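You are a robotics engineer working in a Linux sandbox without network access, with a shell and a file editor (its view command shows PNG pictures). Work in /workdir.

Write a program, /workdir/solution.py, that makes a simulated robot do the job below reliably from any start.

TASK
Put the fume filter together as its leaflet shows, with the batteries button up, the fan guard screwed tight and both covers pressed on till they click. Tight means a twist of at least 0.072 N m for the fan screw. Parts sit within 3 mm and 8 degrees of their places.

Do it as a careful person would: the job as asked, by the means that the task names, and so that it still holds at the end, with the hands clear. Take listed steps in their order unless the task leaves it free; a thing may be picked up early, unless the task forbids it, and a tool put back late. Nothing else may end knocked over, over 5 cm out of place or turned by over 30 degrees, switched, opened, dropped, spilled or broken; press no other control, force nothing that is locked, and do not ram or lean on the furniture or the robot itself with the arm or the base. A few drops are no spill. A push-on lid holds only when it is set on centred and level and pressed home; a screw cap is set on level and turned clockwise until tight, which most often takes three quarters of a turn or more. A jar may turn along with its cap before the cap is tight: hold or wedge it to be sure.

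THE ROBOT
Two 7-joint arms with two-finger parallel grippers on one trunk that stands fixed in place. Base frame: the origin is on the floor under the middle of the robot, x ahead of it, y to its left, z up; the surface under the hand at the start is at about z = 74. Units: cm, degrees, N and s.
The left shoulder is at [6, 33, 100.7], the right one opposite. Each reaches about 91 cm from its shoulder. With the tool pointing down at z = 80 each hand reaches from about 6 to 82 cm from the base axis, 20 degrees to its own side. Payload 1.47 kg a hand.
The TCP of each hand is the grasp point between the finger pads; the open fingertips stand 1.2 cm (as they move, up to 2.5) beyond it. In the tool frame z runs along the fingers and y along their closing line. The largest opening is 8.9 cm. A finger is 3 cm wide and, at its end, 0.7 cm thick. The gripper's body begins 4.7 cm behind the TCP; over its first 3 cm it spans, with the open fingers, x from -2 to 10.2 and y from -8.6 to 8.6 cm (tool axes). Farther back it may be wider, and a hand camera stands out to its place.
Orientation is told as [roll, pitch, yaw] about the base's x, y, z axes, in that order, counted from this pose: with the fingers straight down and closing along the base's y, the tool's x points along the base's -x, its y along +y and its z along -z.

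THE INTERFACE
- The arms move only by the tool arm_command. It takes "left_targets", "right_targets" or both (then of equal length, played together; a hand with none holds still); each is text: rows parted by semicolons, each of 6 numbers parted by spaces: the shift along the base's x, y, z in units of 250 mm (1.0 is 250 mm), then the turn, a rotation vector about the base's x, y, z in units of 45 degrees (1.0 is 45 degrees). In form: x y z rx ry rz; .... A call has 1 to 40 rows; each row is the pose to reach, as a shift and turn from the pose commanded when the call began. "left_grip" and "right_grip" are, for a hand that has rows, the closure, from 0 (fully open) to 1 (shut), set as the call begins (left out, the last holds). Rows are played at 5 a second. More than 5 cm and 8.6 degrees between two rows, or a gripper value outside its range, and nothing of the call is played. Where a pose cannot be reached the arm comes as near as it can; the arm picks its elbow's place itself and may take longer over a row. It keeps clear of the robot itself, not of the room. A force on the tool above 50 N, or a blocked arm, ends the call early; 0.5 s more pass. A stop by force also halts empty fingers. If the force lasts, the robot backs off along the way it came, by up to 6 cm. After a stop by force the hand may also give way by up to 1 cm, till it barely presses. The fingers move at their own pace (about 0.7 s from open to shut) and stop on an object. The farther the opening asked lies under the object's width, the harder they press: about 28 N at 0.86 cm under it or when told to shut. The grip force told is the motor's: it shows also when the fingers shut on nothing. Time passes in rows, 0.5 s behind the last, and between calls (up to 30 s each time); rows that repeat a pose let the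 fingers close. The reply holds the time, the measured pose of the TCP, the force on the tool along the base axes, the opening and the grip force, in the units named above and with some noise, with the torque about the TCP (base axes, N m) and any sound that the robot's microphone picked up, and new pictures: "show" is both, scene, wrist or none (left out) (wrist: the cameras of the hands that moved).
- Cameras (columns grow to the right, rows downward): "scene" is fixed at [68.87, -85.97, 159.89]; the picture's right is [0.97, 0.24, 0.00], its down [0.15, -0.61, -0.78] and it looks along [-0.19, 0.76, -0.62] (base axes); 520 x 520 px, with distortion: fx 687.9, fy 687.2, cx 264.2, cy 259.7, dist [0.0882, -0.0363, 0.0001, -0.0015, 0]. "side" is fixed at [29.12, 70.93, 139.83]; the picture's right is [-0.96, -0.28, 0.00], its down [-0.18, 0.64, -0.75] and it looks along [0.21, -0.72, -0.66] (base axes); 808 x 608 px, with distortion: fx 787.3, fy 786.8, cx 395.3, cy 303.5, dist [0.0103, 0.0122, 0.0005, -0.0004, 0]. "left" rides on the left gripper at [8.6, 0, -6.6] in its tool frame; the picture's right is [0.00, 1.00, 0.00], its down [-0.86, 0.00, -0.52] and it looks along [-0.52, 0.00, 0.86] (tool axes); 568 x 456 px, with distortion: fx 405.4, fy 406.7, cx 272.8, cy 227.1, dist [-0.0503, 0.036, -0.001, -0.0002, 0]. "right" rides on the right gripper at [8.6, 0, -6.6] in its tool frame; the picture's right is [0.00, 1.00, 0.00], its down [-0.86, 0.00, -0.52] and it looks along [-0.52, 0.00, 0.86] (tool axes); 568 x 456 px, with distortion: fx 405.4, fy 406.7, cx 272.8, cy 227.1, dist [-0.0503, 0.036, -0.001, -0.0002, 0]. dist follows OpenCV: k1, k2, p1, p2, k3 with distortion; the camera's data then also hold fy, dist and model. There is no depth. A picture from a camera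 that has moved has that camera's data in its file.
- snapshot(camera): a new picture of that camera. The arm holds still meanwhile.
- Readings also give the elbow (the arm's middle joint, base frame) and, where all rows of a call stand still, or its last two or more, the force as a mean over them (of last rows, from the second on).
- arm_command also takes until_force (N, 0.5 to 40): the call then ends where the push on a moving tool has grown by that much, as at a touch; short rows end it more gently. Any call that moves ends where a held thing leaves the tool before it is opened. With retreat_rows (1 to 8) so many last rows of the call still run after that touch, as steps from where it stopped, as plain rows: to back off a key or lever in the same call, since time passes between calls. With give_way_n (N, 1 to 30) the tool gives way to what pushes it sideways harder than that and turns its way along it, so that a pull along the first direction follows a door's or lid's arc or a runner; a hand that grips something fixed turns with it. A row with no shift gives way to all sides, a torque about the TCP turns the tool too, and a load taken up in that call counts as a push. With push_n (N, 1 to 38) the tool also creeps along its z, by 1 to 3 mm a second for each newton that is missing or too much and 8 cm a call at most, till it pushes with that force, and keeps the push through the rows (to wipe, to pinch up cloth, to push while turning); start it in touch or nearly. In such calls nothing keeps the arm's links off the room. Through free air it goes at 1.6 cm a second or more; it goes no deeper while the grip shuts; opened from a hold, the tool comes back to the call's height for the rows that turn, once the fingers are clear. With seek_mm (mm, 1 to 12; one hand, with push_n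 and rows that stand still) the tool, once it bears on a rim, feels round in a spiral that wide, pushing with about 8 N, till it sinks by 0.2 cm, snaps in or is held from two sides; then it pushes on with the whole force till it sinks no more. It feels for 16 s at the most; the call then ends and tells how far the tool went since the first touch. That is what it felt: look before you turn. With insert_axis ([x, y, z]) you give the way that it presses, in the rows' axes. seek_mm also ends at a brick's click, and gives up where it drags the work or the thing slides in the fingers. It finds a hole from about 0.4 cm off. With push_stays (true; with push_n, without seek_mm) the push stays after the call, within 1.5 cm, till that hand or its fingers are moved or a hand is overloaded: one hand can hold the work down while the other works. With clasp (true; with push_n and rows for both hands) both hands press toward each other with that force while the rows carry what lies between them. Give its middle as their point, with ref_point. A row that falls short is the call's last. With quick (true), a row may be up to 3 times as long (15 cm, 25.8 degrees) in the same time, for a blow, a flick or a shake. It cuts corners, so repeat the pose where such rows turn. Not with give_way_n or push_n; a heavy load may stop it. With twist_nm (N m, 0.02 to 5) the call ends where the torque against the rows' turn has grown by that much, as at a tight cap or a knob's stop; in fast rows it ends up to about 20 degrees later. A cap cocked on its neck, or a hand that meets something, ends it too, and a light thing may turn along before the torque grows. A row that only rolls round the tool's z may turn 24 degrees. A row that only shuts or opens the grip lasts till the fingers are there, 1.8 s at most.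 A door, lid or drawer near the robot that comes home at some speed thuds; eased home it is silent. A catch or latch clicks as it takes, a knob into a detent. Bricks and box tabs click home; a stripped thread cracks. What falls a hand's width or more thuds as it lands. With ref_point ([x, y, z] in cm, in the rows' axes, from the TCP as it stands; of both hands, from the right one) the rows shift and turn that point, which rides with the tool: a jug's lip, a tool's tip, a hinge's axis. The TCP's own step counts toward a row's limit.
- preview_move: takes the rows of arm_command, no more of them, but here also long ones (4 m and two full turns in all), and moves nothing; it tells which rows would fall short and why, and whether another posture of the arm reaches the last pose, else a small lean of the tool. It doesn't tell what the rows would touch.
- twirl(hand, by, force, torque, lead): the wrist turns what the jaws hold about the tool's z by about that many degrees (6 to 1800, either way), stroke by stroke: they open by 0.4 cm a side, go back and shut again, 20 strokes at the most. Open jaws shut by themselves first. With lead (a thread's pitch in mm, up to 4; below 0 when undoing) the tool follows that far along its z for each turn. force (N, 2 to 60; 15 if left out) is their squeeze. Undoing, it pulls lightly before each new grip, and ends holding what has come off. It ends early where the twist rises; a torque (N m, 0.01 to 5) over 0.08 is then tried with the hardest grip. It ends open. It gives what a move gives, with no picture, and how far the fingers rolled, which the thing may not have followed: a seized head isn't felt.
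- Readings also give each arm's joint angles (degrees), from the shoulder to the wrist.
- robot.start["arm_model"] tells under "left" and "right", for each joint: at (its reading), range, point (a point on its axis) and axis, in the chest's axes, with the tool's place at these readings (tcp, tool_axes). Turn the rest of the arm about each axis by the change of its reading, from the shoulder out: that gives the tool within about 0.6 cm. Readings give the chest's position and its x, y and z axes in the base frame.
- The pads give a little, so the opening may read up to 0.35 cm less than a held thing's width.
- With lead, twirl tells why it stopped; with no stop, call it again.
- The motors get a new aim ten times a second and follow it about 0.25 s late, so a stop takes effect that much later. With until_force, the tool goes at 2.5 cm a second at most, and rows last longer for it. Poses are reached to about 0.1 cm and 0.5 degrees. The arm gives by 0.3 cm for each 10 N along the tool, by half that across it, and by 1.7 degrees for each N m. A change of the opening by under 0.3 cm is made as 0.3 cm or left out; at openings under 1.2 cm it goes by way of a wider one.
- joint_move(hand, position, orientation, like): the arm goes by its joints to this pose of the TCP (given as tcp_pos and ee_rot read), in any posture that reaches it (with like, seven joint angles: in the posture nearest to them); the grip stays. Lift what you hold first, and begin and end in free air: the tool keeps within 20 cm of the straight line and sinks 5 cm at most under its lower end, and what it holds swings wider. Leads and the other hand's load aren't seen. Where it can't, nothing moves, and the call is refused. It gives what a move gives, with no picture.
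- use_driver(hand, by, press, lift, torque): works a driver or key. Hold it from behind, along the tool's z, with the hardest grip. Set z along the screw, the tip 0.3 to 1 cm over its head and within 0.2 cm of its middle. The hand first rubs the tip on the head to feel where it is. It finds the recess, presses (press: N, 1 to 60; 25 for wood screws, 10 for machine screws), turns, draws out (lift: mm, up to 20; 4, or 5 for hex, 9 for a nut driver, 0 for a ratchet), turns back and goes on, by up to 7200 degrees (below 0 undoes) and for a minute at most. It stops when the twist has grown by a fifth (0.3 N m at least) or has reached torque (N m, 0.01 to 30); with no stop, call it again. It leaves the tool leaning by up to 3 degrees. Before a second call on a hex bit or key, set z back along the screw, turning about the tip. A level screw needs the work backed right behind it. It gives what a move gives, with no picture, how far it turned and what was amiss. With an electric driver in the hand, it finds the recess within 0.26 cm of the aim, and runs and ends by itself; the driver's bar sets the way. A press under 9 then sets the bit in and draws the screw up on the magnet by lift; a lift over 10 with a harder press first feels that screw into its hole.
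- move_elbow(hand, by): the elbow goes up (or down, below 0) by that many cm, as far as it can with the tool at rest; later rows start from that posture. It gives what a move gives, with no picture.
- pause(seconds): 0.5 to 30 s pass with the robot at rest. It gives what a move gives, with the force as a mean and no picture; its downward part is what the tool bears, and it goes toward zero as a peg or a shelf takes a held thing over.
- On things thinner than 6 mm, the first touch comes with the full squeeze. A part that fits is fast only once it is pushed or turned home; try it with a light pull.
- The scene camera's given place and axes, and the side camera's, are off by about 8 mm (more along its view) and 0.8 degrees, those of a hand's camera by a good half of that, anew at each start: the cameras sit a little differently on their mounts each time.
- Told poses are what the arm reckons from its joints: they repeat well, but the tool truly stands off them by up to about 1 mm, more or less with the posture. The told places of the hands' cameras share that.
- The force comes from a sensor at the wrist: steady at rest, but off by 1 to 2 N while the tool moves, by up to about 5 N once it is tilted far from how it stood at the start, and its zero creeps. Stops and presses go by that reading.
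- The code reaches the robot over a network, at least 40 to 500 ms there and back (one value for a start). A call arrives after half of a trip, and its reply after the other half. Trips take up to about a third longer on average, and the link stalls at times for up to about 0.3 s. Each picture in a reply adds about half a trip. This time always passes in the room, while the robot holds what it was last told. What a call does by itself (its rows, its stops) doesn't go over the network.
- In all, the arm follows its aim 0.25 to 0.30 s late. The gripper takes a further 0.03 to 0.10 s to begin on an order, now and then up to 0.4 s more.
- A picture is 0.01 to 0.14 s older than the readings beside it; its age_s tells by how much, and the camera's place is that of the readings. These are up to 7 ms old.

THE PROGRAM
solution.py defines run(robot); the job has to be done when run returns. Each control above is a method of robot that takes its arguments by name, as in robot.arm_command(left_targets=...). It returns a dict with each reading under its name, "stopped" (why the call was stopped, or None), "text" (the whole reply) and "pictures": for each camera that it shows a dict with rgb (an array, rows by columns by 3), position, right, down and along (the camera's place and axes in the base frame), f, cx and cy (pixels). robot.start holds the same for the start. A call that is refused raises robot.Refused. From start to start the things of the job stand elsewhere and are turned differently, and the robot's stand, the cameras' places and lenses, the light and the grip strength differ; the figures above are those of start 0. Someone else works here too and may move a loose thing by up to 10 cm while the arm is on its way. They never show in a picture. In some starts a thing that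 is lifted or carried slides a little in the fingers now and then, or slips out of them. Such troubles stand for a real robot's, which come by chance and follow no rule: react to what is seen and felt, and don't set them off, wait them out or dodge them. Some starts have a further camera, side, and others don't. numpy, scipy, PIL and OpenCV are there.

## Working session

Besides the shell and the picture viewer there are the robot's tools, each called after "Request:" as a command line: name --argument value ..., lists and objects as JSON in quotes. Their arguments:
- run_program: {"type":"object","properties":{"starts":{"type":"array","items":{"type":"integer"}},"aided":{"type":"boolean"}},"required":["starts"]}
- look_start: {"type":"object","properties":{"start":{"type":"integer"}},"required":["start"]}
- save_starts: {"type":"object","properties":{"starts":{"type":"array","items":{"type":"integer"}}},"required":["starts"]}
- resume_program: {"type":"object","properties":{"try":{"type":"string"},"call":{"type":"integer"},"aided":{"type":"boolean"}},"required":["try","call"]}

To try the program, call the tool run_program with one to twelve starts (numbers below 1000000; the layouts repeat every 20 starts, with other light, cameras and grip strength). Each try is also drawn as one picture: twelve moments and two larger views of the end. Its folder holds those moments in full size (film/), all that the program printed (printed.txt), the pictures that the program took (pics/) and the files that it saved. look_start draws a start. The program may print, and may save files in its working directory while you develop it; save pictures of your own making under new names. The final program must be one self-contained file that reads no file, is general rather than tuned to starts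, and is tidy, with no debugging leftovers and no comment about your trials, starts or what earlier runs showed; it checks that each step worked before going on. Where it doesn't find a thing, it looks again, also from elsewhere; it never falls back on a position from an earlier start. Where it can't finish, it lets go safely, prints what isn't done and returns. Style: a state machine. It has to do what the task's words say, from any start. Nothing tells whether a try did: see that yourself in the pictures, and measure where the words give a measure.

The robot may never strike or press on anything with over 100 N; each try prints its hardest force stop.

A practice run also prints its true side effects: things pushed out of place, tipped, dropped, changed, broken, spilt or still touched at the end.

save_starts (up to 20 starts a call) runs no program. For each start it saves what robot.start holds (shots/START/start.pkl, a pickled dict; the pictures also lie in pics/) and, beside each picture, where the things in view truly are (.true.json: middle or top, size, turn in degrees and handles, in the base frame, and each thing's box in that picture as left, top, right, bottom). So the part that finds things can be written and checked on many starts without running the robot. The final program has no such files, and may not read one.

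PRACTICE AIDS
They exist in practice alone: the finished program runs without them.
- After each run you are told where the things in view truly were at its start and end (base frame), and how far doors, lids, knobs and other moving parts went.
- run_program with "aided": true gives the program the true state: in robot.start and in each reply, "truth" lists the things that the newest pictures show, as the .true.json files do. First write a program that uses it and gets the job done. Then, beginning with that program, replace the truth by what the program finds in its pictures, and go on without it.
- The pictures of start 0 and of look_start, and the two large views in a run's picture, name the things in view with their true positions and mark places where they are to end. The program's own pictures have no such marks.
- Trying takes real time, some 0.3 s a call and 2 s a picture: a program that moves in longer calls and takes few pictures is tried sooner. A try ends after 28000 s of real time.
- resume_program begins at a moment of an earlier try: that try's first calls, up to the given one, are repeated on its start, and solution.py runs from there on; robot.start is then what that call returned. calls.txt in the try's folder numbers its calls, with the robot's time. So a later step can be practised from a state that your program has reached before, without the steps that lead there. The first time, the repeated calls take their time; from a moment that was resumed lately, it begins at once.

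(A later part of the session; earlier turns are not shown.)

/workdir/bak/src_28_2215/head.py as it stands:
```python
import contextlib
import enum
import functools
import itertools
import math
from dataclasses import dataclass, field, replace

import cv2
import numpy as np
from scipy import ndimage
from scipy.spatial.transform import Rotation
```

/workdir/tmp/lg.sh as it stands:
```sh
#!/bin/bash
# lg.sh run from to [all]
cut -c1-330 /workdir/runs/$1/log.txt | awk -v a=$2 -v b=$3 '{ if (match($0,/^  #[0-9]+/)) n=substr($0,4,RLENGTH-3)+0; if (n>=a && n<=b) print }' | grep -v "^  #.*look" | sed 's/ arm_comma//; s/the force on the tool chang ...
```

```bash
cd /workdir && cat src/d_things.py src/head.py
```

```text
# --------------------------------------------------------------------------- the things
# The housing's frame lies in the middle of its deck, with x toward the fan.

DECK = 78.5            # where the search for the housing begins
BOARD_TOP, TABLE_TOP, COLLAR = -3.6, -4.5, 0.4
FAN_X, SCREW_Y, WELL_X, WELL_Y = 5.5, 2.7, -7.4, 1.2
SLOTS = ((-4.4, 1.08), (-2.5, 1.68), (-0.3, 1.68))
SLOT_LENGTH = 4.68


def housing_edges():
    edges = Edges.rectangle(np.zeros(3), 18.4, 8.0) + Edges.ring(FAN_X * X, 1.99, 1)
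    for side in (-1, 1):
        edges += Edges.ring(np.array([FAN_X, side * SCREW_Y, 0]), 0.245, 1)
        edges += Edges.ring(np.array([WELL_X, side * WELL_Y, COLLAR]), 0.935, 1)
    for x, width in SLOTS:
        edges += Edges.rectangle(np.array([x, 0, COLLAR]), width, SLOT_LENGTH, 1)
    return edges


HOUSING_EDGES = housing_edges()
HOUSING_BOXES = Boxes.spanning((-9.2, 9.2, -4, 4, BOARD_TOP, 0), (-5.2, 1.0, -2.6, 2.6, 0, COLLAR),
                               (-8.7, -6.1, -2.45, 2.45, 0, COLLAR),
                               (2.65, 8.35, -2, 2, 0, COLLAR), (4, 7, -3.75, 3.75, 0, COLLAR))
BOARD = (-33, 33, -22, 11)
BOARD_BOXES = Boxes.spanning((*BOARD, TABLE_TOP, BOARD_TOP))
BENCH_BOXES = BOARD_BOXES + Boxes.spanning((-80, 80, -60, 60, -12, TABLE_TOP))
UNSEEN_BOXES = Boxes.spanning(  # whatever else may lie beyond the board's ends
    (-80, BOARD[0] - 4, -30, 20, TABLE_TOP, -0.3), (BOARD[1] + 4, 80, -30, 20, TABLE_TOP, -0.3))
BLOCK_BOXES = Boxes.spanning(  # the wooden blocks that are fixed to the board
    (-10.05, 10.05, -3.5, -1.5, BOARD_TOP, -2.9), (-10.05, 10.05, 1.5, 3.5, BOARD_TOP, -2.9),
    (-8.7, -6.7, -4.85, 4.85, BOARD_TOP, -2.9), (6.7, 8.7, -4.85, 4.85, BOARD_TOP, -2.9),
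    (13.6, 19.4, -9.7, -7.3, BOARD_TOP, -2.3), (25.3, 27.7, -10.7, -8.3, BOARD_TOP, -0.6),
    (-27.7, -27.05, -7.2, -4.8, BOARD_TOP, -2.5), (-25.95, -25.3, -7.2, -4.8, BOARD_TOP, -2.5))
LEAFLET_WIDTH, LEAFLET_LENGTH, LEAFLET_SLOPE = 42.0, 30.0, 62.0
LEAFLET_BOXES = Boxes.spanning((-LEAFLET_WIDTH / 2, LEAFLET_WIDTH / 2, 0, LEAFLET_LENGTH, -1.5, 0))


@dataclass(eq=False)
class Grip:
    """A way to hold a part: the tool's pose in its frame, with the fingertips level with the
    point that is gripped; they go from least to most deeper."""
    pose: np.ndarray
    width: float
    least: float
    most: float
    cost: float
    fits: bool = False  # good for fitting the part into its seat

    @property
    def tilt(self):
        return angle_between(self.pose[:3, 2], -Z)

    def tool(self, depth):
        return self.pose @ shift(z=depth - fingertip(self.width))


def approach(across, tilt, offset=0.0, height=0.0, skew=0.0, lean=0.0):
    """The tool on an upright part: closing along one of its axes, tilted about that axis, turned by
    skew and tilted again by lean. It passes the point at a height on the part's axis by offset."""
    return frame(-Z, across, height * Z) @ turn(Y, -tilt) @ turn(Z, skew) @ turn(Y, -lean) @ shift(-offset)


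@dataclass(eq=False)
class Kind:
    name: str
    count: int
    size: tuple
    colours: tuple  # names of Shades, the most telling first
    edges: Edges
    skin: np.ndarray
    boxes: Boxes
    turns: list  # the rotations that leave it the same
    rests: list  # the rotations in which it stays on a level surface, the handiest first
    grips: list
    tell: Edges = Edges()  # the edges that tell its top from its foot
    trust: float = 0.15    # how much its colours count against its edges

    @property
    def is_round(self):
        return self.turns is ROUND

    def hull(self):
        """The points on which it may rest."""
        return self.edges.points[::1 + len(self.edges.points) // 250]

    def resting(self, rest):
        """Its pose over a level surface on which it rests in this rotation."""
        return raised(rest, -place(rest, self.edges.points)[:, 2].min())


UPRIGHT, FLAT, ON_EDGE, UPSIDE_DOWN = np.eye(4), turn(Y, 90), turn(X, 90), turn(X, 180)
ROUND = [turn(Z, yaw) for yaw in range(0, 360, 15)]
HALF_TURN = [UPRIGHT, turn(Z, 180)]
ANY_END = HALF_TURN + [UPSIDE_DOWN, turn(Y, 180)]
HEAD, SCREW_TIP = 1.05, -1.3  # the middle of a screw's head and its tip, along the screw


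def block_grips(size, bite, fitting, axes=(0, 1)):
    """Grips of a block, at least bite deep; fitting gives the cost of each axis that may fit it."""
    least, most = bite - size[2] / 2, min(size[2] / 2, 2.4 - size[2] / 2)
    grips = [Grip(approach((X, Y)[axis], 0, offset), size[axis], least, most,
                  fitting.get(axis, 0.5) + abs(offset), axis in fitting)
             for axis in axes for offset in (0, 0.4, -0.4)]
    poses = [(approach((X, Y)[axis], side * tilt, offset), 1 + tilt / 30 + abs(offset))
             for axis in axes for side in (1, -1) for offset in (0, 0.6, -0.6)
             for tilt in (20, 35, 45, 60, 90, 120, 135, 180)]
    poses += [(approach((X, Y)[axis], 90, skew=skew, lean=lean), 5 + abs(lean) / 30)
              for axis in axes for skew in (90, -90) for lean in (0, 20, -20)]
    for pose, cost in poses:
        _, width, length = np.abs(pose[:3, :3].T) @ size
        grips.append(Grip(pose, width, bite - length / 2, min(0.6, 3.4 - length / 2), cost))
    return grips


def screw_grips():
    """A screw is fitted with its head in the pads' corner: so it goes from lying to upright in one move.
    The other grips only move it, and hold it by the head or from end to end."""
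    grips = [Grip(approach(Y, tilt, -1.17, HEAD), 0.9, 0.15, 0.3, abs(tilt - 30) / 20, True)
             for tilt in (24, 28, 33, 38)]
    slants = [(0, offset) for offset in (0, 0.8, -0.8, 1.25, -1.25)] + [
        (side * lean, side * 1.15) for lean in (12, 24, 40, 56) for side in (1, -1)]
    for (lean, offset), side in itertools.product(slants, (1, -1)):
        cost = 1 + abs(lean) / 20 + abs(offset) / 4
        grips += [Grip(approach(Y, side * 84, offset, HEAD, skew, lean), 0.9, 0.1, 0.47, cost + abs(skew) / 15)
                  for skew in (0, 20, -20, 40, -40)]
        grips += [Grip(approach(Y, 84, offset, 0, side * 90, lean), 2.6, 0.1, 0.47, cost + 4)]
    return grips


def block(name, count, size, colours, turns, bite, fitting, marks=Edges(), tell=Edges()):
    rests = [UPRIGHT, FLAT, ON_EDGE] + [UPSIDE_DOWN] * (turns is HALF_TURN)
    return Kind(name, count, size, colours, Edges.box(np.array(size) - 0.02) + marks, box_skin(size),
                Boxes(np.zeros(3), np.eye(3), np.array(size) / 2), turns, rests,
                block_grips(size, bite, fitting), tell=tell)


def cap(name, size, colours, bite, fitting, marks=Edges()):
    hollow = Edges.rectangle(-size[2] / 2 * Z, size[0] - 0.45, size[1] - 0.45, 1, -Z)
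    return block(name, 1, size, colours, HALF_TURN, bite, fitting, marks, hollow)


def opening_edges(top, *rings):
    """The openings in the top of the fan or its guard."""
    edges = Edges.ring(top * Z, 2.1, 1)
    for radius, dark in rings:
        edges += Edges.ring(top * Z, radius, dark)
    for side in (-1, 1):
        edges += Edges.ring(np.array([0, side * SCREW_Y, top]), 0.305, 1)
    return edges


BATTERY = Kind("battery", 2, (1.8, 1.8, 5.2), ("green",),
               Edges.cylinder(0.9, -2.57, 2.42) + Edges.ring(2.45 * Z, 0.69),
               round_skin(0.9, -2.6, 2.45, ends=False), Boxes.rod(0.9, -2.6, 2.6), ROUND,
               [UPRIGHT, FLAT, UPSIDE_DOWN], block_grips((1.8, 1.8, 5.2), 1.0, {1: 0}, (1,)),
               tell=Edges.ring(2.6 * Z, 0.28, rim=True) + Edges.wall(0.28, 2.45, 2.6))
FILTER = block("yellow filter", 1, (1.0, 4.6, 5.2), ("yellow",), ANY_END, 1.0, {0: 0, 1: 0.6})
FILTER.skin = FILTER.skin[(np.abs(FILTER.skin[:, 0, 1:]) > (1.9, 2.2)).any(1)]  # its frame alone is yellow
CARTRIDGE = block("carbon cartridge", 2, (1.6, 4.6, 5.2), ("dark",), ANY_END, 1.0, {1: 0})
FAN = block("fan", 1, (5.0, 6.8, 1.4), ("orange", "dark"), HALF_TURN, 0.6, {0: 0, 1: 0.2}, opening_edges(0.7))
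GUARD = cap("fan guard", (5.6, 7.4, 0.9), ("grille",), 0.45, {0: 0, 1: 0.2},
            opening_edges(0.45, (1.73, -1), (1.5, 1), (1.17, -1), (0.95, 1)))
GUARD.skin = round_skin(2.0, -0.45, 0.45)[-12:]  # the grille alone tells it from the table
BLUE_COVER = cap("blue cover", (6.7, 5.7, 2.4), ("blue",), 1.0, {1: 0})
GREEN_COVER = cap("green cover", (3.1, 5.4, 2.4), ("green",), 1.0, {1: 0})
SCREW = Kind("screw", 2, (0.9, 0.9, 2.6), ("shiny",),
             Edges.cylinder(0.45, 0.82, 1.28, 0.1) + Edges.wall(0.24, -1.2, 0.8, spacing=0.12)
             + Edges.ring(SCREW_TIP * Z, 0.16, normal=-Z, rim=True) + Edges(core=Boxes.rod(0.39, 0.84, 1.26)),
             np.r_[round_skin(0.45, 0.8, 1.3, 0.2), round_skin(0.24, SCREW_TIP, 0.8, 0.2, False)],
             Boxes.rod(0.45, 0.8, 1.3) + Boxes.rod(0.24, SCREW_TIP, 0.8), ROUND,
             [turn(Y, 84), UPSIDE_DOWN], screw_grips(), trust=0.3)


def handle_edges():
    """The driver's handle: square with round corners, black between a yellow collar and cap."""
    heights = np.array([-0.25, 0.05, 0.3, 0.77, 1.0, 1.25, 1.5, 1.8, 2.1, 2.4, 2.7, 3.0, 3.3, 3.6,
                        3.95, 4.25, 4.45, 4.6, 4.69, 4.74])
    radii = np.array([1.24, 1.34, 1.31, 1.25, 1.32, 1.41, 1.47, 1.54, 1.57, 1.59, 1.59, 1.59, 1.59, 1.6,
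                      1.61, 1.53, 1.34, 1.07, 0.58, 0.02])
    outs = compass(36)
    outs = outs / (np.abs(outs) ** 2.8).sum(1, keepdims=True) ** (1 / 2.8) * (0.97, 1.03, 1)
    return (Edges.skin(radii[:, None, None] * outs + heights[:, None, None] * Z, {3: 1, 14: -1})
            + Edges.ring(heights[0] * Z, 1.3, normal=-Z, rim=True)
            + Edges(core=Boxes.rod(1.05, -0.2, 4.4) + Boxes.rod(1.33, 1.9, 4.1)))


DRIVER_TIP = -4.75
DRIVER = Kind("screwdriver", 1, (3.1, 3.3, 9.5), ("yellow", "dark"),
              handle_edges() + Edges.cylinder(0.25, DRIVER_TIP + 0.4, -0.3),
              np.r_[round_skin(1.6, 1.3, 4.6, 0.6), round_skin(1.3, -0.25, 1.3, 0.6, False)],
              Boxes.rod(1.7, 1.4, 4.75) + Boxes.rod(1.35, -0.3, 1.4) + Boxes.rod(0.3, DRIVER_TIP, -0.3),
              [UPRIGHT], [turn(axis, 88) for axis in (Y, X, -Y, -X)],
              [Grip(approach(across, tilt, 0, 2.9), 3.1 + 0.2 * abs(across[1]), 1.0 - abs(tilt) / 60,
                    2.2 - abs(tilt) / 40, abs(tilt) / 20, abs(tilt) < 90)
               for across in (X, Y, -X, -Y) for tilt in (0, 30, -30, 45, -45, 60, -60, 90, -90)])
KINDS = (DRIVER, FAN, BLUE_COVER, GREEN_COVER, GUARD, BATTERY, CARTRIDGE, FILTER, SCREW)  # as searched for
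STAND = shift(26.5, -9.5, BOARD_TOP - DRIVER_TIP)


@dataclass(eq=False)
class Part:
    kind: Kind
    pose: np.ndarray
    fitted: bool = False

    @property
    def boxes(self):
        return self.kind.boxes.at(self.pose)


import contextlib
import copy
import enum
import functools
import itertools
import math
from dataclasses import dataclass, field, replace

import cv2
import numpy as np
from scipy import ndimage
from scipy.spatial.transform import Rotation
```

Request:
run_program --starts '[20,24,33]'

```text
start 20: the program crashed; ended at 610 s after 288 calls; force stops 0; side effects: none; picture: runs/023_start20/film.png
truly, at the start (base frame, cm): green battery middle [44.2, -1.2, 77.5], turned -69.0 degrees; green battery middle [44.0, 34.9, 77.5], turned 62.0 degrees; yellow dust filter middle [50.5, 34.0, 77.5], turned -90.0 degrees; carbon cartridge middle [64.4, 24.1, 77.5], turned 36.0 degrees; carbon cartridge middle [56.8, 28.6, 77.5], turned 92.0 degrees; filter fan middle [44.7, 8.3, 75.6], turned 59.0 degrees; fan guard middle [54.6, -18.8, 75.3], turned -33.0 degrees; fan screw middle [39.8, -14.3, 75.2], turned 149.0 degrees; fan screw middle [63.5, -1.5, 75.2], turned -1.0 degrees; green battery cover middle [64.3, 31.6, 76.1], turned 49.0 degrees; blue cartridge cover middle [56.4, 22.2, 76.1], turned -67.0 degrees; stubby screwdriver middle [47.0, -18.6, 79.7], turned 95.0 degrees; fume filter parts board middle [51.0, 7.5, 75.9], turned -90.0 degrees; fume filter housing middle [56.5, 7.5, 76.9], turned -90.0 degrees; folded teal t-shirt middle [52.6, 59.1, 76.9], turned -89.0 degrees; folded teal t-shirt middle [54.3, 59.6, 74.9], turned -91.0 degrees
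truly, at the end (base frame, cm): green battery middle [57.7, 14.9, 77.9], turned -66.0 degrees; green battery middle [22.9, -0.4, 5.5], turned -135.0 degrees; yellow dust filter middle [52.7, 34.1, 77.5], turned -89.0 degrees; carbon cartridge middle [64.4, 24.1, 77.5], turned 36.0 degrees; carbon cartridge middle [56.8, 28.6, 77.5], turned 92.0 degrees; filter fan middle [44.7, 8.3, 75.6], turned 59.0 degrees; fan guard middle [54.6, -18.8, 75.3], turned -33.0 degrees; fan screw middle [39.8, -14.3, 75.2], turned 149.0 degrees; fan screw middle [63.5, -1.5, 75.2], turned -1.0 degrees; green battery cover middle [64.3, 31.6, 76.1], turned 49.0 degrees; blue cartridge cover middle [56.4, 22.2, 76.1], turned -67.0 degrees; fume filter parts board middle [51.0, 7.5, 75.9], turned -90.0 degrees; fume filter housing middle [56.5, 7.5, 76.9], turned -90.0 degrees; stubby screwdriver middle [47.0, -18.6, 79.7], turned 95.0 degrees; folded teal t-shirt middle [52.6, 59.1, 76.9], turned -89.0 degrees; fume filter leaflet middle [81.0, 8.2, 87.3], turned -93.0 degrees
fit, battery: the part has left the fingers
set_down, battery: the part has left the fingers
survey, battery: the part is not found
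survey, battery: the part is not found
Traceback (most recent call last):
  File "solution.py", line 2365, in run
    try: job.run()
         ~~~~~~~^^
  File "solution.py", line 1913, in run
    self.state = getattr(self, self.state.name.lower())()
                 ~~~~~~~~~~~~~~~~~~~~~~~~~~~~~~~~~~~~~~^^
  File "solution.py", line 1974, in survey
    self.take_stock(kind, views)
    ~~~~~~~~~~~~~~~^^^^^^^^^^^^^
  File "solution.py", line 1984, in take_stock
    pose, merit = Search(world, kind, views).in_stand()
                  ~~~~~~~~~~~~~~~~~~~~~~~~~~~~~~~~~~~^^
  File "solution.py", line 1303, in in_stand
    return likeliest(self.fitted(tip @ lean @ turn(Z, yaw) @ shift(z=-DRIVER_TIP), views,
  File "solution.py", line 1309, in likeliest
    return max(filter(None, entries), key=lambda entry: entry[1], default=None)
  File "solution.py", line 1303, in <genexpr>
    return likeliest(self.fitted(tip @ lean @ turn(Z, yaw) @ shift(z=-DRIVER_TIP), views,
                     ~~~~~~~~~~~^^^^^^^^^^^^^^^^^^^^^^^^^^^^^^^^^^^^^^^^^^^^^^^^^^^^^^^^^
  File "solution.py", line 1227, in fitted
    fit = fit_pose(views, self.kind.edges, guess, spreads, NEAR, self.screens, pivot)
  File "solution.py", line 616, in fit_pose
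    np.concatenate([m.weights for m in marks]), spreads, 30 if slide else reach / 2.5, step)
    ~~~~~~~~~~~~~~^^^^^^^^^^^^^^^^^^^^^^^^^^^^
ValueError: need at least one array to concatenate

start 24: the program ran to its end; ended at 1864 s after 736 calls; force stops 0; side effects: none; picture: runs/023_start24/film.png
truly, at the start (base frame, cm): green battery middle [53.9, 17.4, 77.5], turned 15.0 degrees; green battery middle [47.7, 19.2, 77.5], turned 31.0 degrees; yellow dust filter middle [55.5, 34.0, 77.5], turned -90.0 degrees; carbon cartridge middle [48.0, 12.3, 77.5], turned -90.0 degrees; carbon cartridge middle [62.1, 35.4, 77.5], turned -41.0 degrees; filter fan middle [42.9, 1.9, 75.6], turned -71.0 degrees; fan guard middle [68.2, -20.1, 75.3], turned -108.0 degrees; fan screw middle [50.4, 2.5, 75.2], turned -30.0 degrees; fan screw middle [48.4, -15.1, 75.2], turned -21.0 degrees; green battery cover middle [63.9, 27.5, 76.1], turned 121.0 degrees; blue cartridge cover middle [42.9, 26.2, 76.1], turned -64.0 degrees; stubby screwdriver middle [52.0, -18.7, 79.7], turned 95.0 degrees; fume filter parts board middle [56.0, 7.5, 75.9], turned -90.0 degrees; fume filter housing middle [61.5, 7.5, 76.9], turned -90.0 degrees
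truly, at the end (base frame, cm): green battery middle [60.5, 14.2, 78.0], turned 124.0 degrees; green battery middle [62.8, 14.2, 78.0], turned 56.0 degrees; yellow dust filter middle [61.6, 11.2, 78.1], turned -90.0 degrees; carbon cartridge middle [61.6, 9.3, 78.2], turned -90.0 degrees; carbon cartridge middle [61.6, 7.1, 78.3], turned -90.0 degrees; filter fan middle [61.6, 1.3, 79.8], turned -90.0 degrees; fan guard middle [61.6, 1.3, 80.4], turned -90.0 degrees; fan screw middle [59.0, 1.3, 80.0], turned -87.0 degrees; fan screw middle [63.6, 2.2, 80.4], turned 82.0 degrees; green battery cover middle [64.0, 27.6, 76.1], turned 121.0 degrees; blue cartridge cover middle [43.0, 26.3, 76.1], turned -63.0 degrees; folded teal t-shirt middle [57.7, 59.1, 76.9], turned -89.0 degrees; folded teal t-shirt middle [59.4, 59.6, 74.9], turned -91.0 degrees
drive, screwdriver: the part has left the fingers
Not done: screwdriver, blue cover, green cover, tightening a screw

start 33: the program ran to its end; ended at 536 s after 292 calls; force stops 0; side effects: none; picture: runs/023_start33/film.png
truly, at the start (base frame, cm): green battery middle [51.7, -6.4, 77.5], turned -9.0 degrees; green battery middle [48.2, 15.4, 77.5], turned 160.0 degrees; yellow dust filter middle [50.5, 34.0, 77.5], turned -90.0 degrees; carbon cartridge middle [70.8, 33.7, 76.6], turned -87.0 degrees; carbon cartridge middle [35.0, 26.4, 77.5], turned -19.0 degrees; filter fan middle [41.5, -2.4, 75.6], turned 124.0 degrees; fan guard middle [63.0, -21.3, 75.3], turned 77.0 degrees; fan screw middle [65.6, -12.2, 75.2], turned -37.0 degrees; fan screw middle [66.5, 7.9, 75.2], turned -160.0 degrees; green battery cover middle [43.8, 23.1, 76.1], turned 69.0 degrees; blue cartridge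 cover middle [35.6, 13.2, 76.1], turned 24.0 degrees; stubby screwdriver middle [47.0, -18.7, 79.7], turned 95.0 degrees; fume filter parts board middle [51.0, 7.5, 75.9], turned -90.0 degrees; fume filter housing middle [56.5, 7.5, 76.9], turned -90.0 degrees
truly, at the end (base frame, cm): green battery middle [44.4, 7.5, 77.5], turned -29.0 degrees; green battery middle [48.2, 15.4, 77.5], turned 159.0 degrees; yellow dust filter middle [50.5, 34.0, 77.5], turned -90.0 degrees; carbon cartridge middle [70.8, 33.7, 76.6], turned -87.0 degrees; carbon cartridge middle [35.0, 26.4, 77.5], turned -19.0 degrees; filter fan middle [41.5, -2.4, 75.6], turned 124.0 degrees; fan guard middle [63.0, -21.3, 75.3], turned 76.0 degrees; fan screw middle [65.6, -12.2, 75.2], turned -37.0 degrees; fan screw middle [66.5, 7.9, 75.2], turned -160.0 degrees; green battery cover middle [43.8, 23.1, 76.1], turned 68.0 degrees; blue cartridge cover middle [35.6, 13.2, 76.1], turned 24.0 degrees; folded teal t-shirt middle [52.7, 59.1, 76.9], turned -89.0 degrees; stubby screwdriver middle [47.0, -18.7, 79.7], turned 95.0 degrees
fit, battery: it found no way there; nothing moved
fit, battery: it found no way there; nothing moved
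fit, battery: it found no way there; nothing moved
fit, battery: it found no way there; nothing moved
fit, battery: it found no way there; nothing moved
fit, battery: it found no way there; nothing moved
fit, battery: it found no way there; nothing moved
Not done: battery, battery, yellow filter, carbon cartridge, carbon cartridge, fan, fan guard, screw, screw, screwdriver, blue cover, green cover, tightening a screw, tightening a screw
```

```bash
cd /workdir && tmp/lg.sh 023_start20 0 130 | cut -c1-220
```

```text
== CALIBRATE @0 battery setbacks=0 cpu=1 wall=0
 #1 t=0.9 l n=1 {'grip': 0.0} p=[42.42, 26.54, 101.52] r=[0.0, -0.1, 0.0] f=[0.0, 0.1, 0.0] w=8.88 
 #3 t=6.0 r n=1 {'grip': 0.0} p=[44.23, -13.59, 101.4] r=[-0.1, 0.0, 0.0] f=[-0.3, -0.1, 0.0] w=8.88 
== SURVEY @31 battery setbacks=0 cpu=7 wall=62
driver [26.51 -9.52 1.16 0.33 0.42 5.08] 0.5105544970621483
found fan [-0.8 -11.77 -2.91 0.04 0.08 149.43] 0.84
found blue cover [-14.75 -0.08 -2.42 -0.08 -0.05 -157.43] 0.87
found green cover [-24.13 7.8 -2.41 0.03 0.08 138.57] 0.86
found fan guard [26.3 -1.92 -3.18 -0.07 -0.03 -123.42] 0.91
found battery [-27.47 -12.44 -1. -0.01 0.07 82.38] 0.67
found battery [8.7 -12.29 -1.02 -0.01 0.07 87.28] 0.6
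found carbon cartridge [-21.16 0.33 -1. -0.06 -0.08 -177.94] 0.77
found carbon cartridge [-16.66 7.92 -1. 0.02 0.08 126.2 ] 0.66
found yellow filter [-26.56 -5.96 -0.99 0.06 0.07 179.78] 0.66
found screw [9.08 7. -3.25 18.27 82.59 -20.39] 0.72
inspect screw (([9.06, 7.03, -3.25, 18.82, 82.5 , -21. ]), (0.8))
found screw [21.86 -16.76 -3.24 8.76 83.7 -9.82] 0.56
inspect screw (([21.84, -16.67, -3.24, 6.57, 83.85, -7.38]), (0.69))
== PLAN @72 battery setbacks=0 cpu=29 wall=163
plan battery left FIT tilt 0 w 1.8 3.6 cost 1.03 [8.7 -12.29 -1.02 0.04 0.08 147.28] [-7.4 1.2 -0.6 -0. -0. 150. ]
== TAKE @72 battery setbacks=0 cpu=31 wall=164
 #74 t=163.9 l n=1 {'grip': 0.595} p=[27.9, 50.02, 105.05] r=[-0.1, -0.1, 60.1] f=[0.1, 0.2, -0.6] w=3.6 
sight [-0.05 -0.03 -0. 0. -0. 0. ] 0.75
 #77 t=171.4 l n=7 {'uf': 4} p=[44.18, -1.27, 81.66] r=[0.0, -0.1, 57.2] f=[0.0, 0.3, -0.6] w=3.6 
sight [0.01 0.01 -0. 0. -0. -0. ] 0.63
 #79 t=172.6 l n=1 {'uf': 4} p=[44.23, -1.23, 81.23] r=[0.0, -0.1, 57.2] f=[-0.1, 0.4, -0.5] w=3.6 
at take [-0.03 -0.03 -0.04 -0.08 0.02 0.11]
 #80 t=173.9 l n=1 {'grip': 0.899} p=[44.15, -1.26, 81.23] r=[0.0, -0.1, 57.2] f=[0.1, 0.3, -0.4] w=1.8 
== FIT @81 battery setbacks=0 cpu=31 wall=183
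 #84 t=179.5 l n=3 {'uf': 5} p=[57.69, 14.91, 86.32] r=[0.0, 0.0, 60.0] f=[0.0, 0.2, -0.9] w=1.8 
hold battery [-0.13 -0.02 0.01 0.22 -0.14 0. ] 0.67 0.66 120
housing [0.01 -0.02 0. -0. -0. -0.03] 1.0 258
aimed [-0.02 0.03 3.85 0.02 -0.09 0.12]
 #89 t=185.5 l n=9 {'uf': 3} p=[57.68, 14.82, 81.63] r=[0.0, 0.0, 60.0] f=[0.2, 0.1, -0.1] w=1.76 row 9 TOUCH 
 #90 t=186.7 l n=1 {'uf': 3} p=[57.66, 14.82, 81.62] r=[0.0, 0.0, 59.8] f=[0.0, 0.2, 0.0] w=1.76 row 1 TOUCH 
lowered [0.03 0.01 -0.09 0.02 -0.09 -0.08]
 #91 t=187.8 l n=1 {'grip': 0.712} p=[57.66, 14.82, 81.62] r=[0.1, 0.0, 59.8] f=[0.0, 0.1, -0.4] w=2.56 
== CHECK @92 battery setbacks=0 cpu=32 wall=203
seated? [-0.02 0.02 -0.16 -0.56 -0.85 0.02] 0.6
== PLAN @93 battery setbacks=0 cpu=32 wall=204
plan battery left FIT tilt 0 w 1.8 3.6 cost 1.21 [-27.47 -12.44 -1. 0.02 0.08 127.38] [-7.4 -1.2 -0.6 -0. -0. -90. ]
== TAKE @93 battery setbacks=0 cpu=32 wall=204
 #94 t=190.9 l n=1 {'grip': 0.595} p=[57.61, 14.84, 86.61] r=[0.1, 0.0, 59.8] f=[0.0, 0.0, -0.5] w=3.56 
sight [-0.03 0. -0. 0. -0. 0. ] 0.76
 #97 t=196.6 l n=7 {'uf': 4} p=[43.99, 35.0, 81.76] r=[0.2, -0.2, 37.4] f=[-0.1, 0.2, -0.7] w=3.56 
sight [-0.04 -0.02 -0. 0. 0. 0. ] 0.71
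 #99 t=198.0 l n=2 {'uf': 4} p=[43.98, 34.95, 81.21] r=[-0.3, -0.3, 37.3] f=[0.1, 0.1, -0.6] w=3.56 
at take [-0.02 0.02 0.01 0.27 -0.16 0.07]
 #100 t=199.3 l n=1 {'grip': 0.899} p=[44.0, 34.96, 81.23] r=[-0.3, -0.3, 37.3] f=[0.0, 0.0, -0.3] w=1.8 
== FIT @101 battery setbacks=0 cpu=32 wall=216
 #102 t=201.8 l n=23 {} p=[45.07, 32.82, 88.01] r=[0.0, 0.0, 51.8] f=[0.2, -0.1, -0.7] w=0.96 row 5 the held thing left the tool 
TROUBLE the part has left the fingers
== RECOVER @102 battery setbacks=1 cpu=32 wall=219
== LOCATE @102 battery setbacks=1 cpu=32 wall=219
inspect battery None
inspect battery (([-5.37, -21.24, -2.68, 88.26, 54.55, -88.28]), (0.63))
inspect battery (([-5.25, -21.23, -2.67, -48.33, 80.22, 47.62]), (0.6))
== PLAN @126 battery setbacks=1 cpu=38 wall=268
plan battery right SET_DOWN tilt 45 w 1.8 3.6 cost 4.11 [-5.25 -21.23 -2.67 -48.03 80.47 47.99] [6. -18. -1.03 -0. 0. 30. ]
== TAKE @126 battery setbacks=1 cpu=40 wall=270
 #128 t=259.3 r n=1 {'grip': 0.595} p=[27.93, -49.99, 104.96] r=[0.1, -0.1, -60.1] f=[-0.2, 1.0, -0.4] w=3.64 
sight [0.11 0.01 -0. -0. -0. 0.12] 0.84
```

View /workdir/runs/023_start20/film.png

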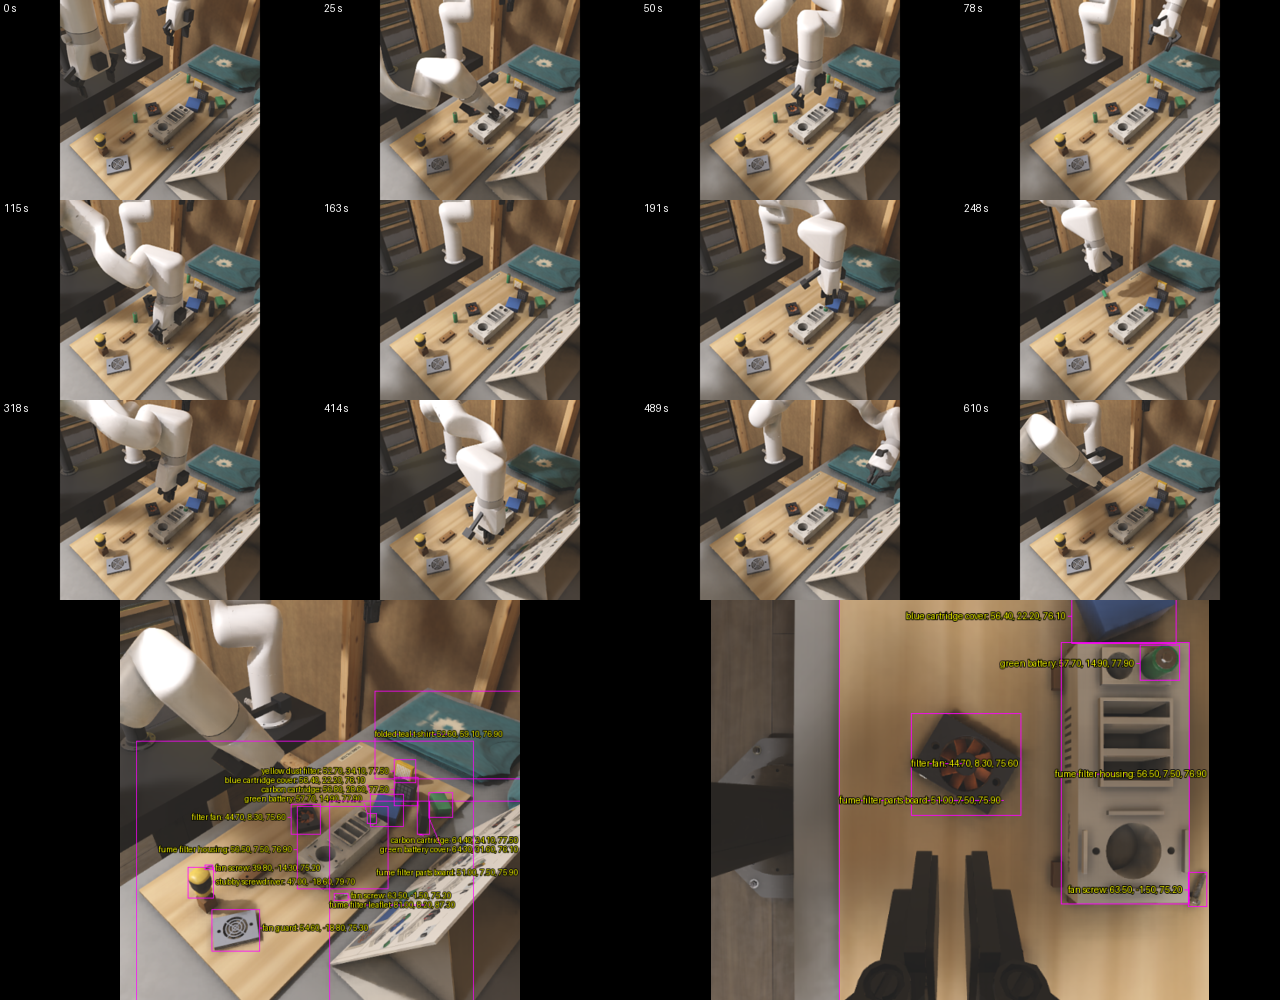

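```bash
cd /workdir && tmp/lg.sh 023_start20 126 150 all | cut -c1-220; echo; grep -n "^==\|TROUBLE\|driver" runs/023_start20/log.txt | tail -22
```

```text
inspect battery (([-5.25, -21.23, -2.67, -48.33, 80.22, 47.62]), (0.6))
== PLAN @126 battery setbacks=1 cpu=38 wall=268
plan battery right SET_DOWN tilt 45 w 1.8 3.6 cost 4.11 [-5.25 -21.23 -2.67 -48.03 80.47 47.99] [6. -18. -1.03 -0. 0. 30. ]
== TAKE @126 battery setbacks=1 cpu=40 wall=270
 #127 t=258.0 l n=19 {} p=[27.87, 50.04, 104.98] r=[-0.3, -0.2, 59.9] f=[0.1, -0.1, -0.7] w=0.96 
 #128 t=259.3 r n=1 {'grip': 0.595} p=[27.93, -49.99, 104.96] r=[0.1, -0.1, -60.1] f=[-0.2, 1.0, -0.4] w=3.64 
 #129 t=263.6 r n=18 {} p=[41.15, 9.51, 84.35] r=[0.2, 44.9, -28.3] f=[-0.3, 1.4, -0.5] w=3.64 
sight [0.11 0.01 -0. -0. -0. 0.12] 0.84
 #131 t=267.6 r n=8 {'uf': 4} p=[37.21, 11.6, 78.31] r=[0.2, 44.9, -28.3] f=[-0.5, 1.1, -0.9] w=3.64 
sight [-0.01 0.03 -0. -0. -0. 0.17] 0.7
 #133 t=268.8 r n=1 {'uf': 4} p=[37.22, 11.81, 77.9] r=[-0.4, 45.1, -28.2] f=[-0.6, 0.8, -0.2] w=3.64 
at take [0.06 0.05 0.05 0.29 0.1 0.1 ]
 #134 t=269.9 r n=1 {'grip': 0.899} p=[37.24, 11.82, 77.9] r=[-0.3, 45.1, -28.2] f=[-0.7, 1.0, -0.2] w=1.76 
 #135 t=271.0 r n=2 {} p=[37.31, 11.78, 80.95] r=[-0.3, 45.0, -28.2] f=[-0.4, 0.8, -1.2] w=1.76 
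== SET_DOWN @135 battery setbacks=1 cpu=40 wall=290
 #136 t=272.9 r n=20 {} p=[37.45, 10.06, 84.87] r=[-19.7, 30.2, -39.4] f=[-0.1, 1.2, -0.5] w=1.76 
 #137 t=273.8 r n=1 {} p=[37.45, 10.04, 85.52] r=[-19.7, 30.3, -39.4] f=[-0.4, 1.0, -0.8] w=1.76 
 #138 t=275.6 r n=17 {} p=[34.97, -5.07, 90.44] r=[-8.1, 25.8, -41.4] f=[-0.2, 1.2, -0.5] w=0.92 row 5 the held thing left the tool {'heard': 'thud'}
TROUBLE the part has left the fingers
== RECOVER @138 battery setbacks=2 cpu=40 wall=297
== LOCATE @138 battery setbacks=2 cpu=40 wall=297
 #139 t=277.9 r n=8 {} p=[32.55, -4.55, 84.69] r=[-0.1, -0.2, 0.0] f=[0.0, 0.8, -0.5] w=0.92 
 #141 t=281.4 r n=13 {} p=[33.79, -3.36, 84.64] r=[0.0, -0.3, -89.7] f=[0.1, 0.6, -0.6] w=0.92 
 #143 t=284.8 r n=12 {} p=[33.77, -11.89, 84.0] r=[-0.1, 50.1, -90.0] f=[-0.1, 1.1, -1.2] w=0.92 
 #145 t=290.2 r n=22 {} p=[33.26, -4.52, 84.72] r=[0.1, 10.2, -179.8] f=[-0.4, 0.7, -0.9] w=0.92 
inspect battery None
 #147 t=297.3 r n=26 {} p=[25.89, -4.53, 95.81] r=[0.1, -0.1, 0.0] f=[-0.1, 0.9, -0.6] w=0.92 
 #149 t=301.1 r n=14 {} p=[33.83, 3.38, 95.81] r=[0.0, -0.1, -89.9] f=[-0.2, 0.9, -0.6] w=0.92 

125:== TAKE @93 battery setbacks=0 cpu=32 wall=204
137:== FIT @101 battery setbacks=0 cpu=32 wall=216
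139:TROUBLE the part has left the fingers
140:== RECOVER @102 battery setbacks=1 cpu=32 wall=219
141:== LOCATE @102 battery setbacks=1 cpu=32 wall=219
169:== PLAN @126 battery setbacks=1 cpu=38 wall=268
171:== TAKE @126 battery setbacks=1 cpu=40 wall=270
184:== SET_DOWN @135 battery setbacks=1 cpu=40 wall=290
188:TROUBLE the part has left the fingers
189:== RECOVER @138 battery setbacks=2 cpu=40 wall=297
190:== LOCATE @138 battery setbacks=2 cpu=40 wall=297
209:== SURVEY @154 battery setbacks=2 cpu=43 wall=335
232:driver [26.48 -9.57  1.16  0.29 -0.41 13.14] 0.7316287271063143
277:TROUBLE the part is not found
278:== RECOVER @207 battery setbacks=3 cpu=64 wall=494
279:== PLAN @207 battery setbacks=3 cpu=64 wall=494
280:== SURVEY @207 battery setbacks=3 cpu=64 wall=494
305:driver [26.44 -9.53  1.16  0.13 -0.1   7.87] 0.4684494895275361
352:TROUBLE the part is not found
353:== RECOVER @263 battery setbacks=4 cpu=99 wall=660
354:== PLAN @263 battery setbacks=4 cpu=99 wall=660
355:== SURVEY @263 battery setbacks=4 cpu=99 wall=660
```

```bash
cd /workdir && grep -v "^  #" runs/023_start33/log.txt | cut -c1-200 | head -70; grep -n -B6 -A3 REFUSED runs/023_start33/log.txt | head -40 | cut -c1-260
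```

```text
== CALIBRATE @0 battery setbacks=0 cpu=1 wall=0
== SURVEY @31 battery setbacks=0 cpu=6 wall=61
driver [26.52 -9.51  1.16 -0.07  0.26  6.66] 0.5538893915595112
found fan [   9.94  -15.     -2.9     0.09   -0.12 -146.03] 0.8
found blue cover [ -5.71 -20.91  -2.41  -0.12   0.01 114.15] 0.74
found green cover [-15.64 -12.71  -2.43  -0.14   0.07 158.2 ] 0.78
found fan guard [ 28.85   6.5   -3.14  -0.14   0.09 166.47] 0.99
found battery [13.94 -4.79 -1.01 -0.12 -0.01 95.21] 0.65
found battery [-7.89 -8.29 -1.04 -0.12 -0.01 99.71] 0.56
found carbon cartridge [ -18.93  -21.52   -1.01    0.04   -0.12 -108.88] 0.69
inspect carbon cartridge (array([ -18.93,  -21.49,   -1.  ,    0.04,   -0.12, -108.99]), np.float64(0.73))
found carbon cartridge [ -26.17   14.28   -1.97    0.13   -0.11 -176.61] 0.57
inspect carbon cartridge (array([ -26.16,   14.26,   -1.96,    0.12,   -0.11, -176.82]), np.float64(0.69))
found yellow filter [ -26.53   -5.99   -1.04    0.14   -0.1  -179.99] 0.69
found screw [ 19.79   9.12  -3.22  44.9   75.   -49.88] 0.8
inspect screw (array([ 19.79,   9.15,  -3.22,  45.43,  74.78, -50.48]), np.float64(0.96))
found screw [ -0.36   9.99  -3.25 -32.74  79.31  36.2 ] 0.85
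inspect screw (array([ -0.4 ,  10.  ,  -3.25, -32.56,  79.36,  36.  ]), np.float64(0.91))
== PLAN @94 battery setbacks=0 cpu=32 wall=209
plan battery right FIT tilt 0 w 1.8 3.6 cost 1.06 [13.94 -4.79 -1.01 -0.09 -0.06 35.21] [-7.4  1.2 -0.6 -0.  -0.  30. ]
== TAKE @94 battery setbacks=0 cpu=34 wall=211
sight [ 0.01  0.06 -0.   -0.   -0.    0.  ] 0.59
sight [ 0.03 -0.08 -0.    0.   -0.    0.  ] 0.59
at take [-0.07  0.03 -0.05  0.    0.    0.04]
== FIT @103 battery setbacks=0 cpu=35 wall=230
TROUBLE it found no way there; nothing moved
== RECOVER @106 battery setbacks=1 cpu=35 wall=239
== SET_DOWN @106 battery setbacks=1 cpu=36 wall=241
hold battery [ 0.03  0.03  0.01 -0.18  0.14 -0.  ] 0.68 0.75 122
lowered [-0.01 -0.    0.04  0.31 -0.15  0.01]
inspect battery (array([  0.01, -12.06,  -1.02,  -0.12,  -0.01,  92.65]), np.float64(0.71))
== PLAN @123 battery setbacks=1.5 cpu=37 wall=272
plan battery right FIT tilt 0 w 1.8 3.6 cost 1.02 [  0.01 -12.06  -1.02   0.01  -0.12 -87.35] [ -7.4   1.2  -0.6   0.   -0.  -90. ]
== TAKE @123 battery setbacks=1.5 cpu=39 wall=275
sight [-0.05 -0.02 -0.    0.   -0.    0.  ] 0.64
sight [-0.03 -0.01 -0.    0.   -0.    0.  ] 0.61
at take [ 0.02 -0.02 -0.06  0.18 -0.1  -0.02]
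== FIT @131 battery setbacks=1.5 cpu=40 wall=286
TROUBLE it found no way there; nothing moved
== RECOVER @134 battery setbacks=2.5 cpu=40 wall=294
== SET_DOWN @134 battery setbacks=2.5 cpu=41 wall=295
hold battery [-0.01 -0.02  0.    0.34 -0.   -0.  ] 0.77 0.74 122
lowered [-0.01  0.05 -0.03  0.14 -0.34 -0.15]
inspect battery (array([ -0.09, -12.09,  -1.01,  -0.12,  -0.01,  93.69]), np.float64(0.67))
== PLAN @151 battery setbacks=3.0 cpu=42 wall=327
plan battery right FIT tilt 0 w 1.8 3.6 cost 1.02 [ -0.09 -12.09  -1.01   0.01  -0.11 -86.31] [ -7.4   1.2  -0.6   0.   -0.  -90. ]
== TAKE @151 battery setbacks=3.0 cpu=44 wall=329
sight [-0.02 -0.02 -0.    0.    0.    0.  ] 0.62
sight [-0.04 -0.02 -0.    0.   -0.    0.  ] 0.63
at take [-0.01 -0.03 -0.02  0.09 -0.2  -0.08]
== FIT @159 battery setbacks=3.0 cpu=44 wall=341
TROUBLE it found no way there; nothing moved
== RECOVER @162 battery setbacks=4.0 cpu=44 wall=349
== SET_DOWN @162 battery setbacks=4.0 cpu=45 wall=350
hold battery [-0.03 -0.04  0.03  0.35 -0.13 -0.  ] 0.68 0.74 118
lowered [-0.03  0.02  0.01 -0.09  0.01  0.09]
inspect battery (array([ -0.02, -12.07,  -1.01,  -0.11,  -0.03,  79.15]), np.float64(0.64))
== PLAN @179 battery setbacks=4.5 cpu=47 wall=382
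plan battery right FIT tilt 0 w 1.8 3.6 cost 1.03 [ -0.02 -12.07  -1.01   0.01  -0.12 -85.85] [ -7.4   1.2  -0.6   0.   -0.  -90. ]
== TAKE @179 battery setbacks=4.5 cpu=49 wall=384
sight [-0.07 -0.   -0.    0.   -0.    0.  ] 0.64
sight [-0.02 -0.   -0.    0.01 -0.    0.  ] 0.63
at take [-0.02  0.01 -0.05 -0.22 -0.    0.08]
== FIT @187 battery setbacks=4.5 cpu=49 wall=395
TROUBLE it found no way there; nothing moved
== RECOVER @190 battery setbacks=5.5 cpu=49 wall=404
== SET_DOWN @190 battery setbacks=5.5 cpu=50 wall=405
hold battery [-0.   -0.05  0.02  0.27 -0.19 -0.  ] 0.63 0.7 120
lowered [-0.04  0.05  0.02  0.11  0.15 -0.05]
inspect battery (array([ -0.05, -12.12,  -1.01,  -0.12,  -0.01,  93.45]), np.float64(0.66))
125-at take [-0.07  0.03 -0.05  0.    0.    0.04]
126-  #102 t=222.5 r arm_comma n=1 {'grip': 0.899} p=[51.77, -6.54, 81.23] r=[0.0, 0.0, -54.8] f=[0.0, 0.1, -0.2] w=1.8 j=[162, -36, -127, 112, -37, 51, -70]  
127-  #103 t=223.6 r arm_comma n=2 {} p=[51.73, -6.56, 84.21] r=[0.0, 0.0, -54.8] f=[0.0, 0.1, -0.6] w=1.8 j=[160, -33, -123, 111, -34, 54, -72]  
128-== FIT @103 battery setbacks=0 cpu=35 wall=230
129-  #104 t=225.6 r arm_comma n=9 {} p=[55.52, 6.74, 88.46] r=[0.0, 0.0, -58.3] f=[-0.2, 0.9, -0.5] w=1.8 j=[176, -75, -90, 74, -75, 94, -51]  
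130-  #105 t=229.9 r arm_comma n=18 {} p=[27.95, -50.04, 105.0] r=[-0.1, 0.1, -59.6] f=[0.0, 0.3, -0.7] w=1.8 j=[78, -97, -33, 128, -52, 137, -81]  
131:  #106 REFUSED joint_move it found no way there; nothing moved
132-TROUBLE it found no way there; nothing moved
133-== RECOVER @106 battery setbacks=1 cpu=35 wall=239
134-== SET_DOWN @106 battery setbacks=1 cpu=36 wall=241
--
166-at take [ 0.02 -0.02 -0.06  0.18 -0.1  -0.02]
167-  #130 t=268.5 r arm_comma n=1 {'grip': 0.899} p=[44.37, 7.45, 81.21] r=[-0.2, -0.1, -177.3] f=[0.1, 0.2, 0.2] w=1.8 j=[171, -58, -108, 102, -60, 68, 79]  
168-  #131 t=269.6 r arm_comma n=2 {} p=[44.39, 7.48, 84.19] r=[0.2, -0.1, -177.3] f=[0.1, 0.0, -0.8] w=1.8 j=[170, -56, -105, 101, -57, 71, 78]  
169-== FIT @131 battery setbacks=1.5 cpu=40 wall=286
170-  #132 t=271.1 r arm_comma n=7 {} p=[48.74, 9.87, 88.21] r=[-0.1, 0.0, -178.0] f=[0.1, 0.1, -0.3] w=1.8 j=[175, -72, -91, 84, -72, 91, 78]  
171-  #133 t=275.5 r arm_comma n=18 {} p=[28.0, -50.01, 105.03] r=[-0.3, -0.1, -60.2] f=[0.0, 0.3, -0.3] w=1.8 j=[97, -106, -23, 125, -53, 152, -66]  
172:  #134 REFUSED joint_move it found no way there; nothing moved
173-TROUBLE it found no way there; nothing moved
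174-== RECOVER @134 battery setbacks=2.5 cpu=40 wall=294
175-== SET_DOWN @134 battery setbacks=2.5 cpu=41 wall=295
--
207-at take [-0.01 -0.03 -0.02  0.09 -0.2  -0.08]
208-  #158 t=314.4 r arm_comma n=1 {'grip': 0.899} p=[44.3, 7.55, 81.2] r=[0.1, 0.2, -176.2] f=[-0.2, 0.2, 0.1] w=1.76 j=[170, -59, -107, 102, -62, 70, 79]  
209-  #159 t=315.5 r arm_comma n=2 {} p=[44.29, 7.48, 84.15] r=[0.1, 0.3, -176.2] f=[-0.2, 0.1, -0.8] w=1.76 j=[170, -57, -104, 102, -59, 72, 78]  
210-== FIT @159 battery setbacks=3.0 cpu=44 wall=341
211-  #160 t=317.1 r arm_comma n=7 {} p=[48.77, 9.87, 88.14] r=[0.2, 0.0, -177.7] f=[-0.2, 0.1, -0.4] w=1.76 j=[176, -73, -90, 84, -73, 92, 78]  
212-  #161 t=321.3 r arm_comma n=18 {} p=[27.98, -50.04, 105.06] r=[-0.3, -0.2, -59.8] f=[0.0, 0.1, -0.6] w=1.76 j=[97, -106, -23, 125, -53, 152, -66]  
213:  #162 REFUSED joint_move it found no way there; nothing moved
214-TROUBLE it found no way there; nothing moved
215-== RECOVER @162 battery setbacks=4.0 cpu=44 wall=349
216-== SET_DOWN @162 battery setbacks=4.0 cpu=45 wall=350
--
248-at take [-0.02  0.01 -0.05 -0.22 -0.    0.08]
249-  #186 t=359.6 r arm_comma n=1 {'grip': 0.899} p=[44.33, 7.46, 81.25] r=[0.2, 0.1, -175.9] f=[0.1, 0.1, 0.2] w=1.8 j=[171, -58, -108, 102, -61, 69, 78]  
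250-  #187 t=360.7 r arm_comma n=2 {} p=[44.4, 7.51, 84.27] r=[0.1, 0.1, -175.9] f=[-0.1, 0.2, -0.4] w=1.8 j=[170, -56, -105, 101, -58, 72, 77]  
251-== FIT @187 battery setbacks=4.5 cpu=49 wall=395
252-  #188 t=362.3 r arm_comma n=7 {} p=[48.75, 9.88, 88.22] r=[0.0, -0.1, -177.1] f=[-0.3, 0.2, -0.5] w=1.8 j=[176, -72, -91, 84, -72, 91, 77]  
253-  #189 t=366.7 r arm_comma n=18 {} p=[27.94, -50.05, 105.02] r=[-0.2, 0.0, -60.0] f=[-0.2, 0.5, -0.9] w=1.76 j=[97, -106, -23, 125, -53, 152, -66]  
254:  #190 REFUSED joint_move it found no way there; nothing moved
```

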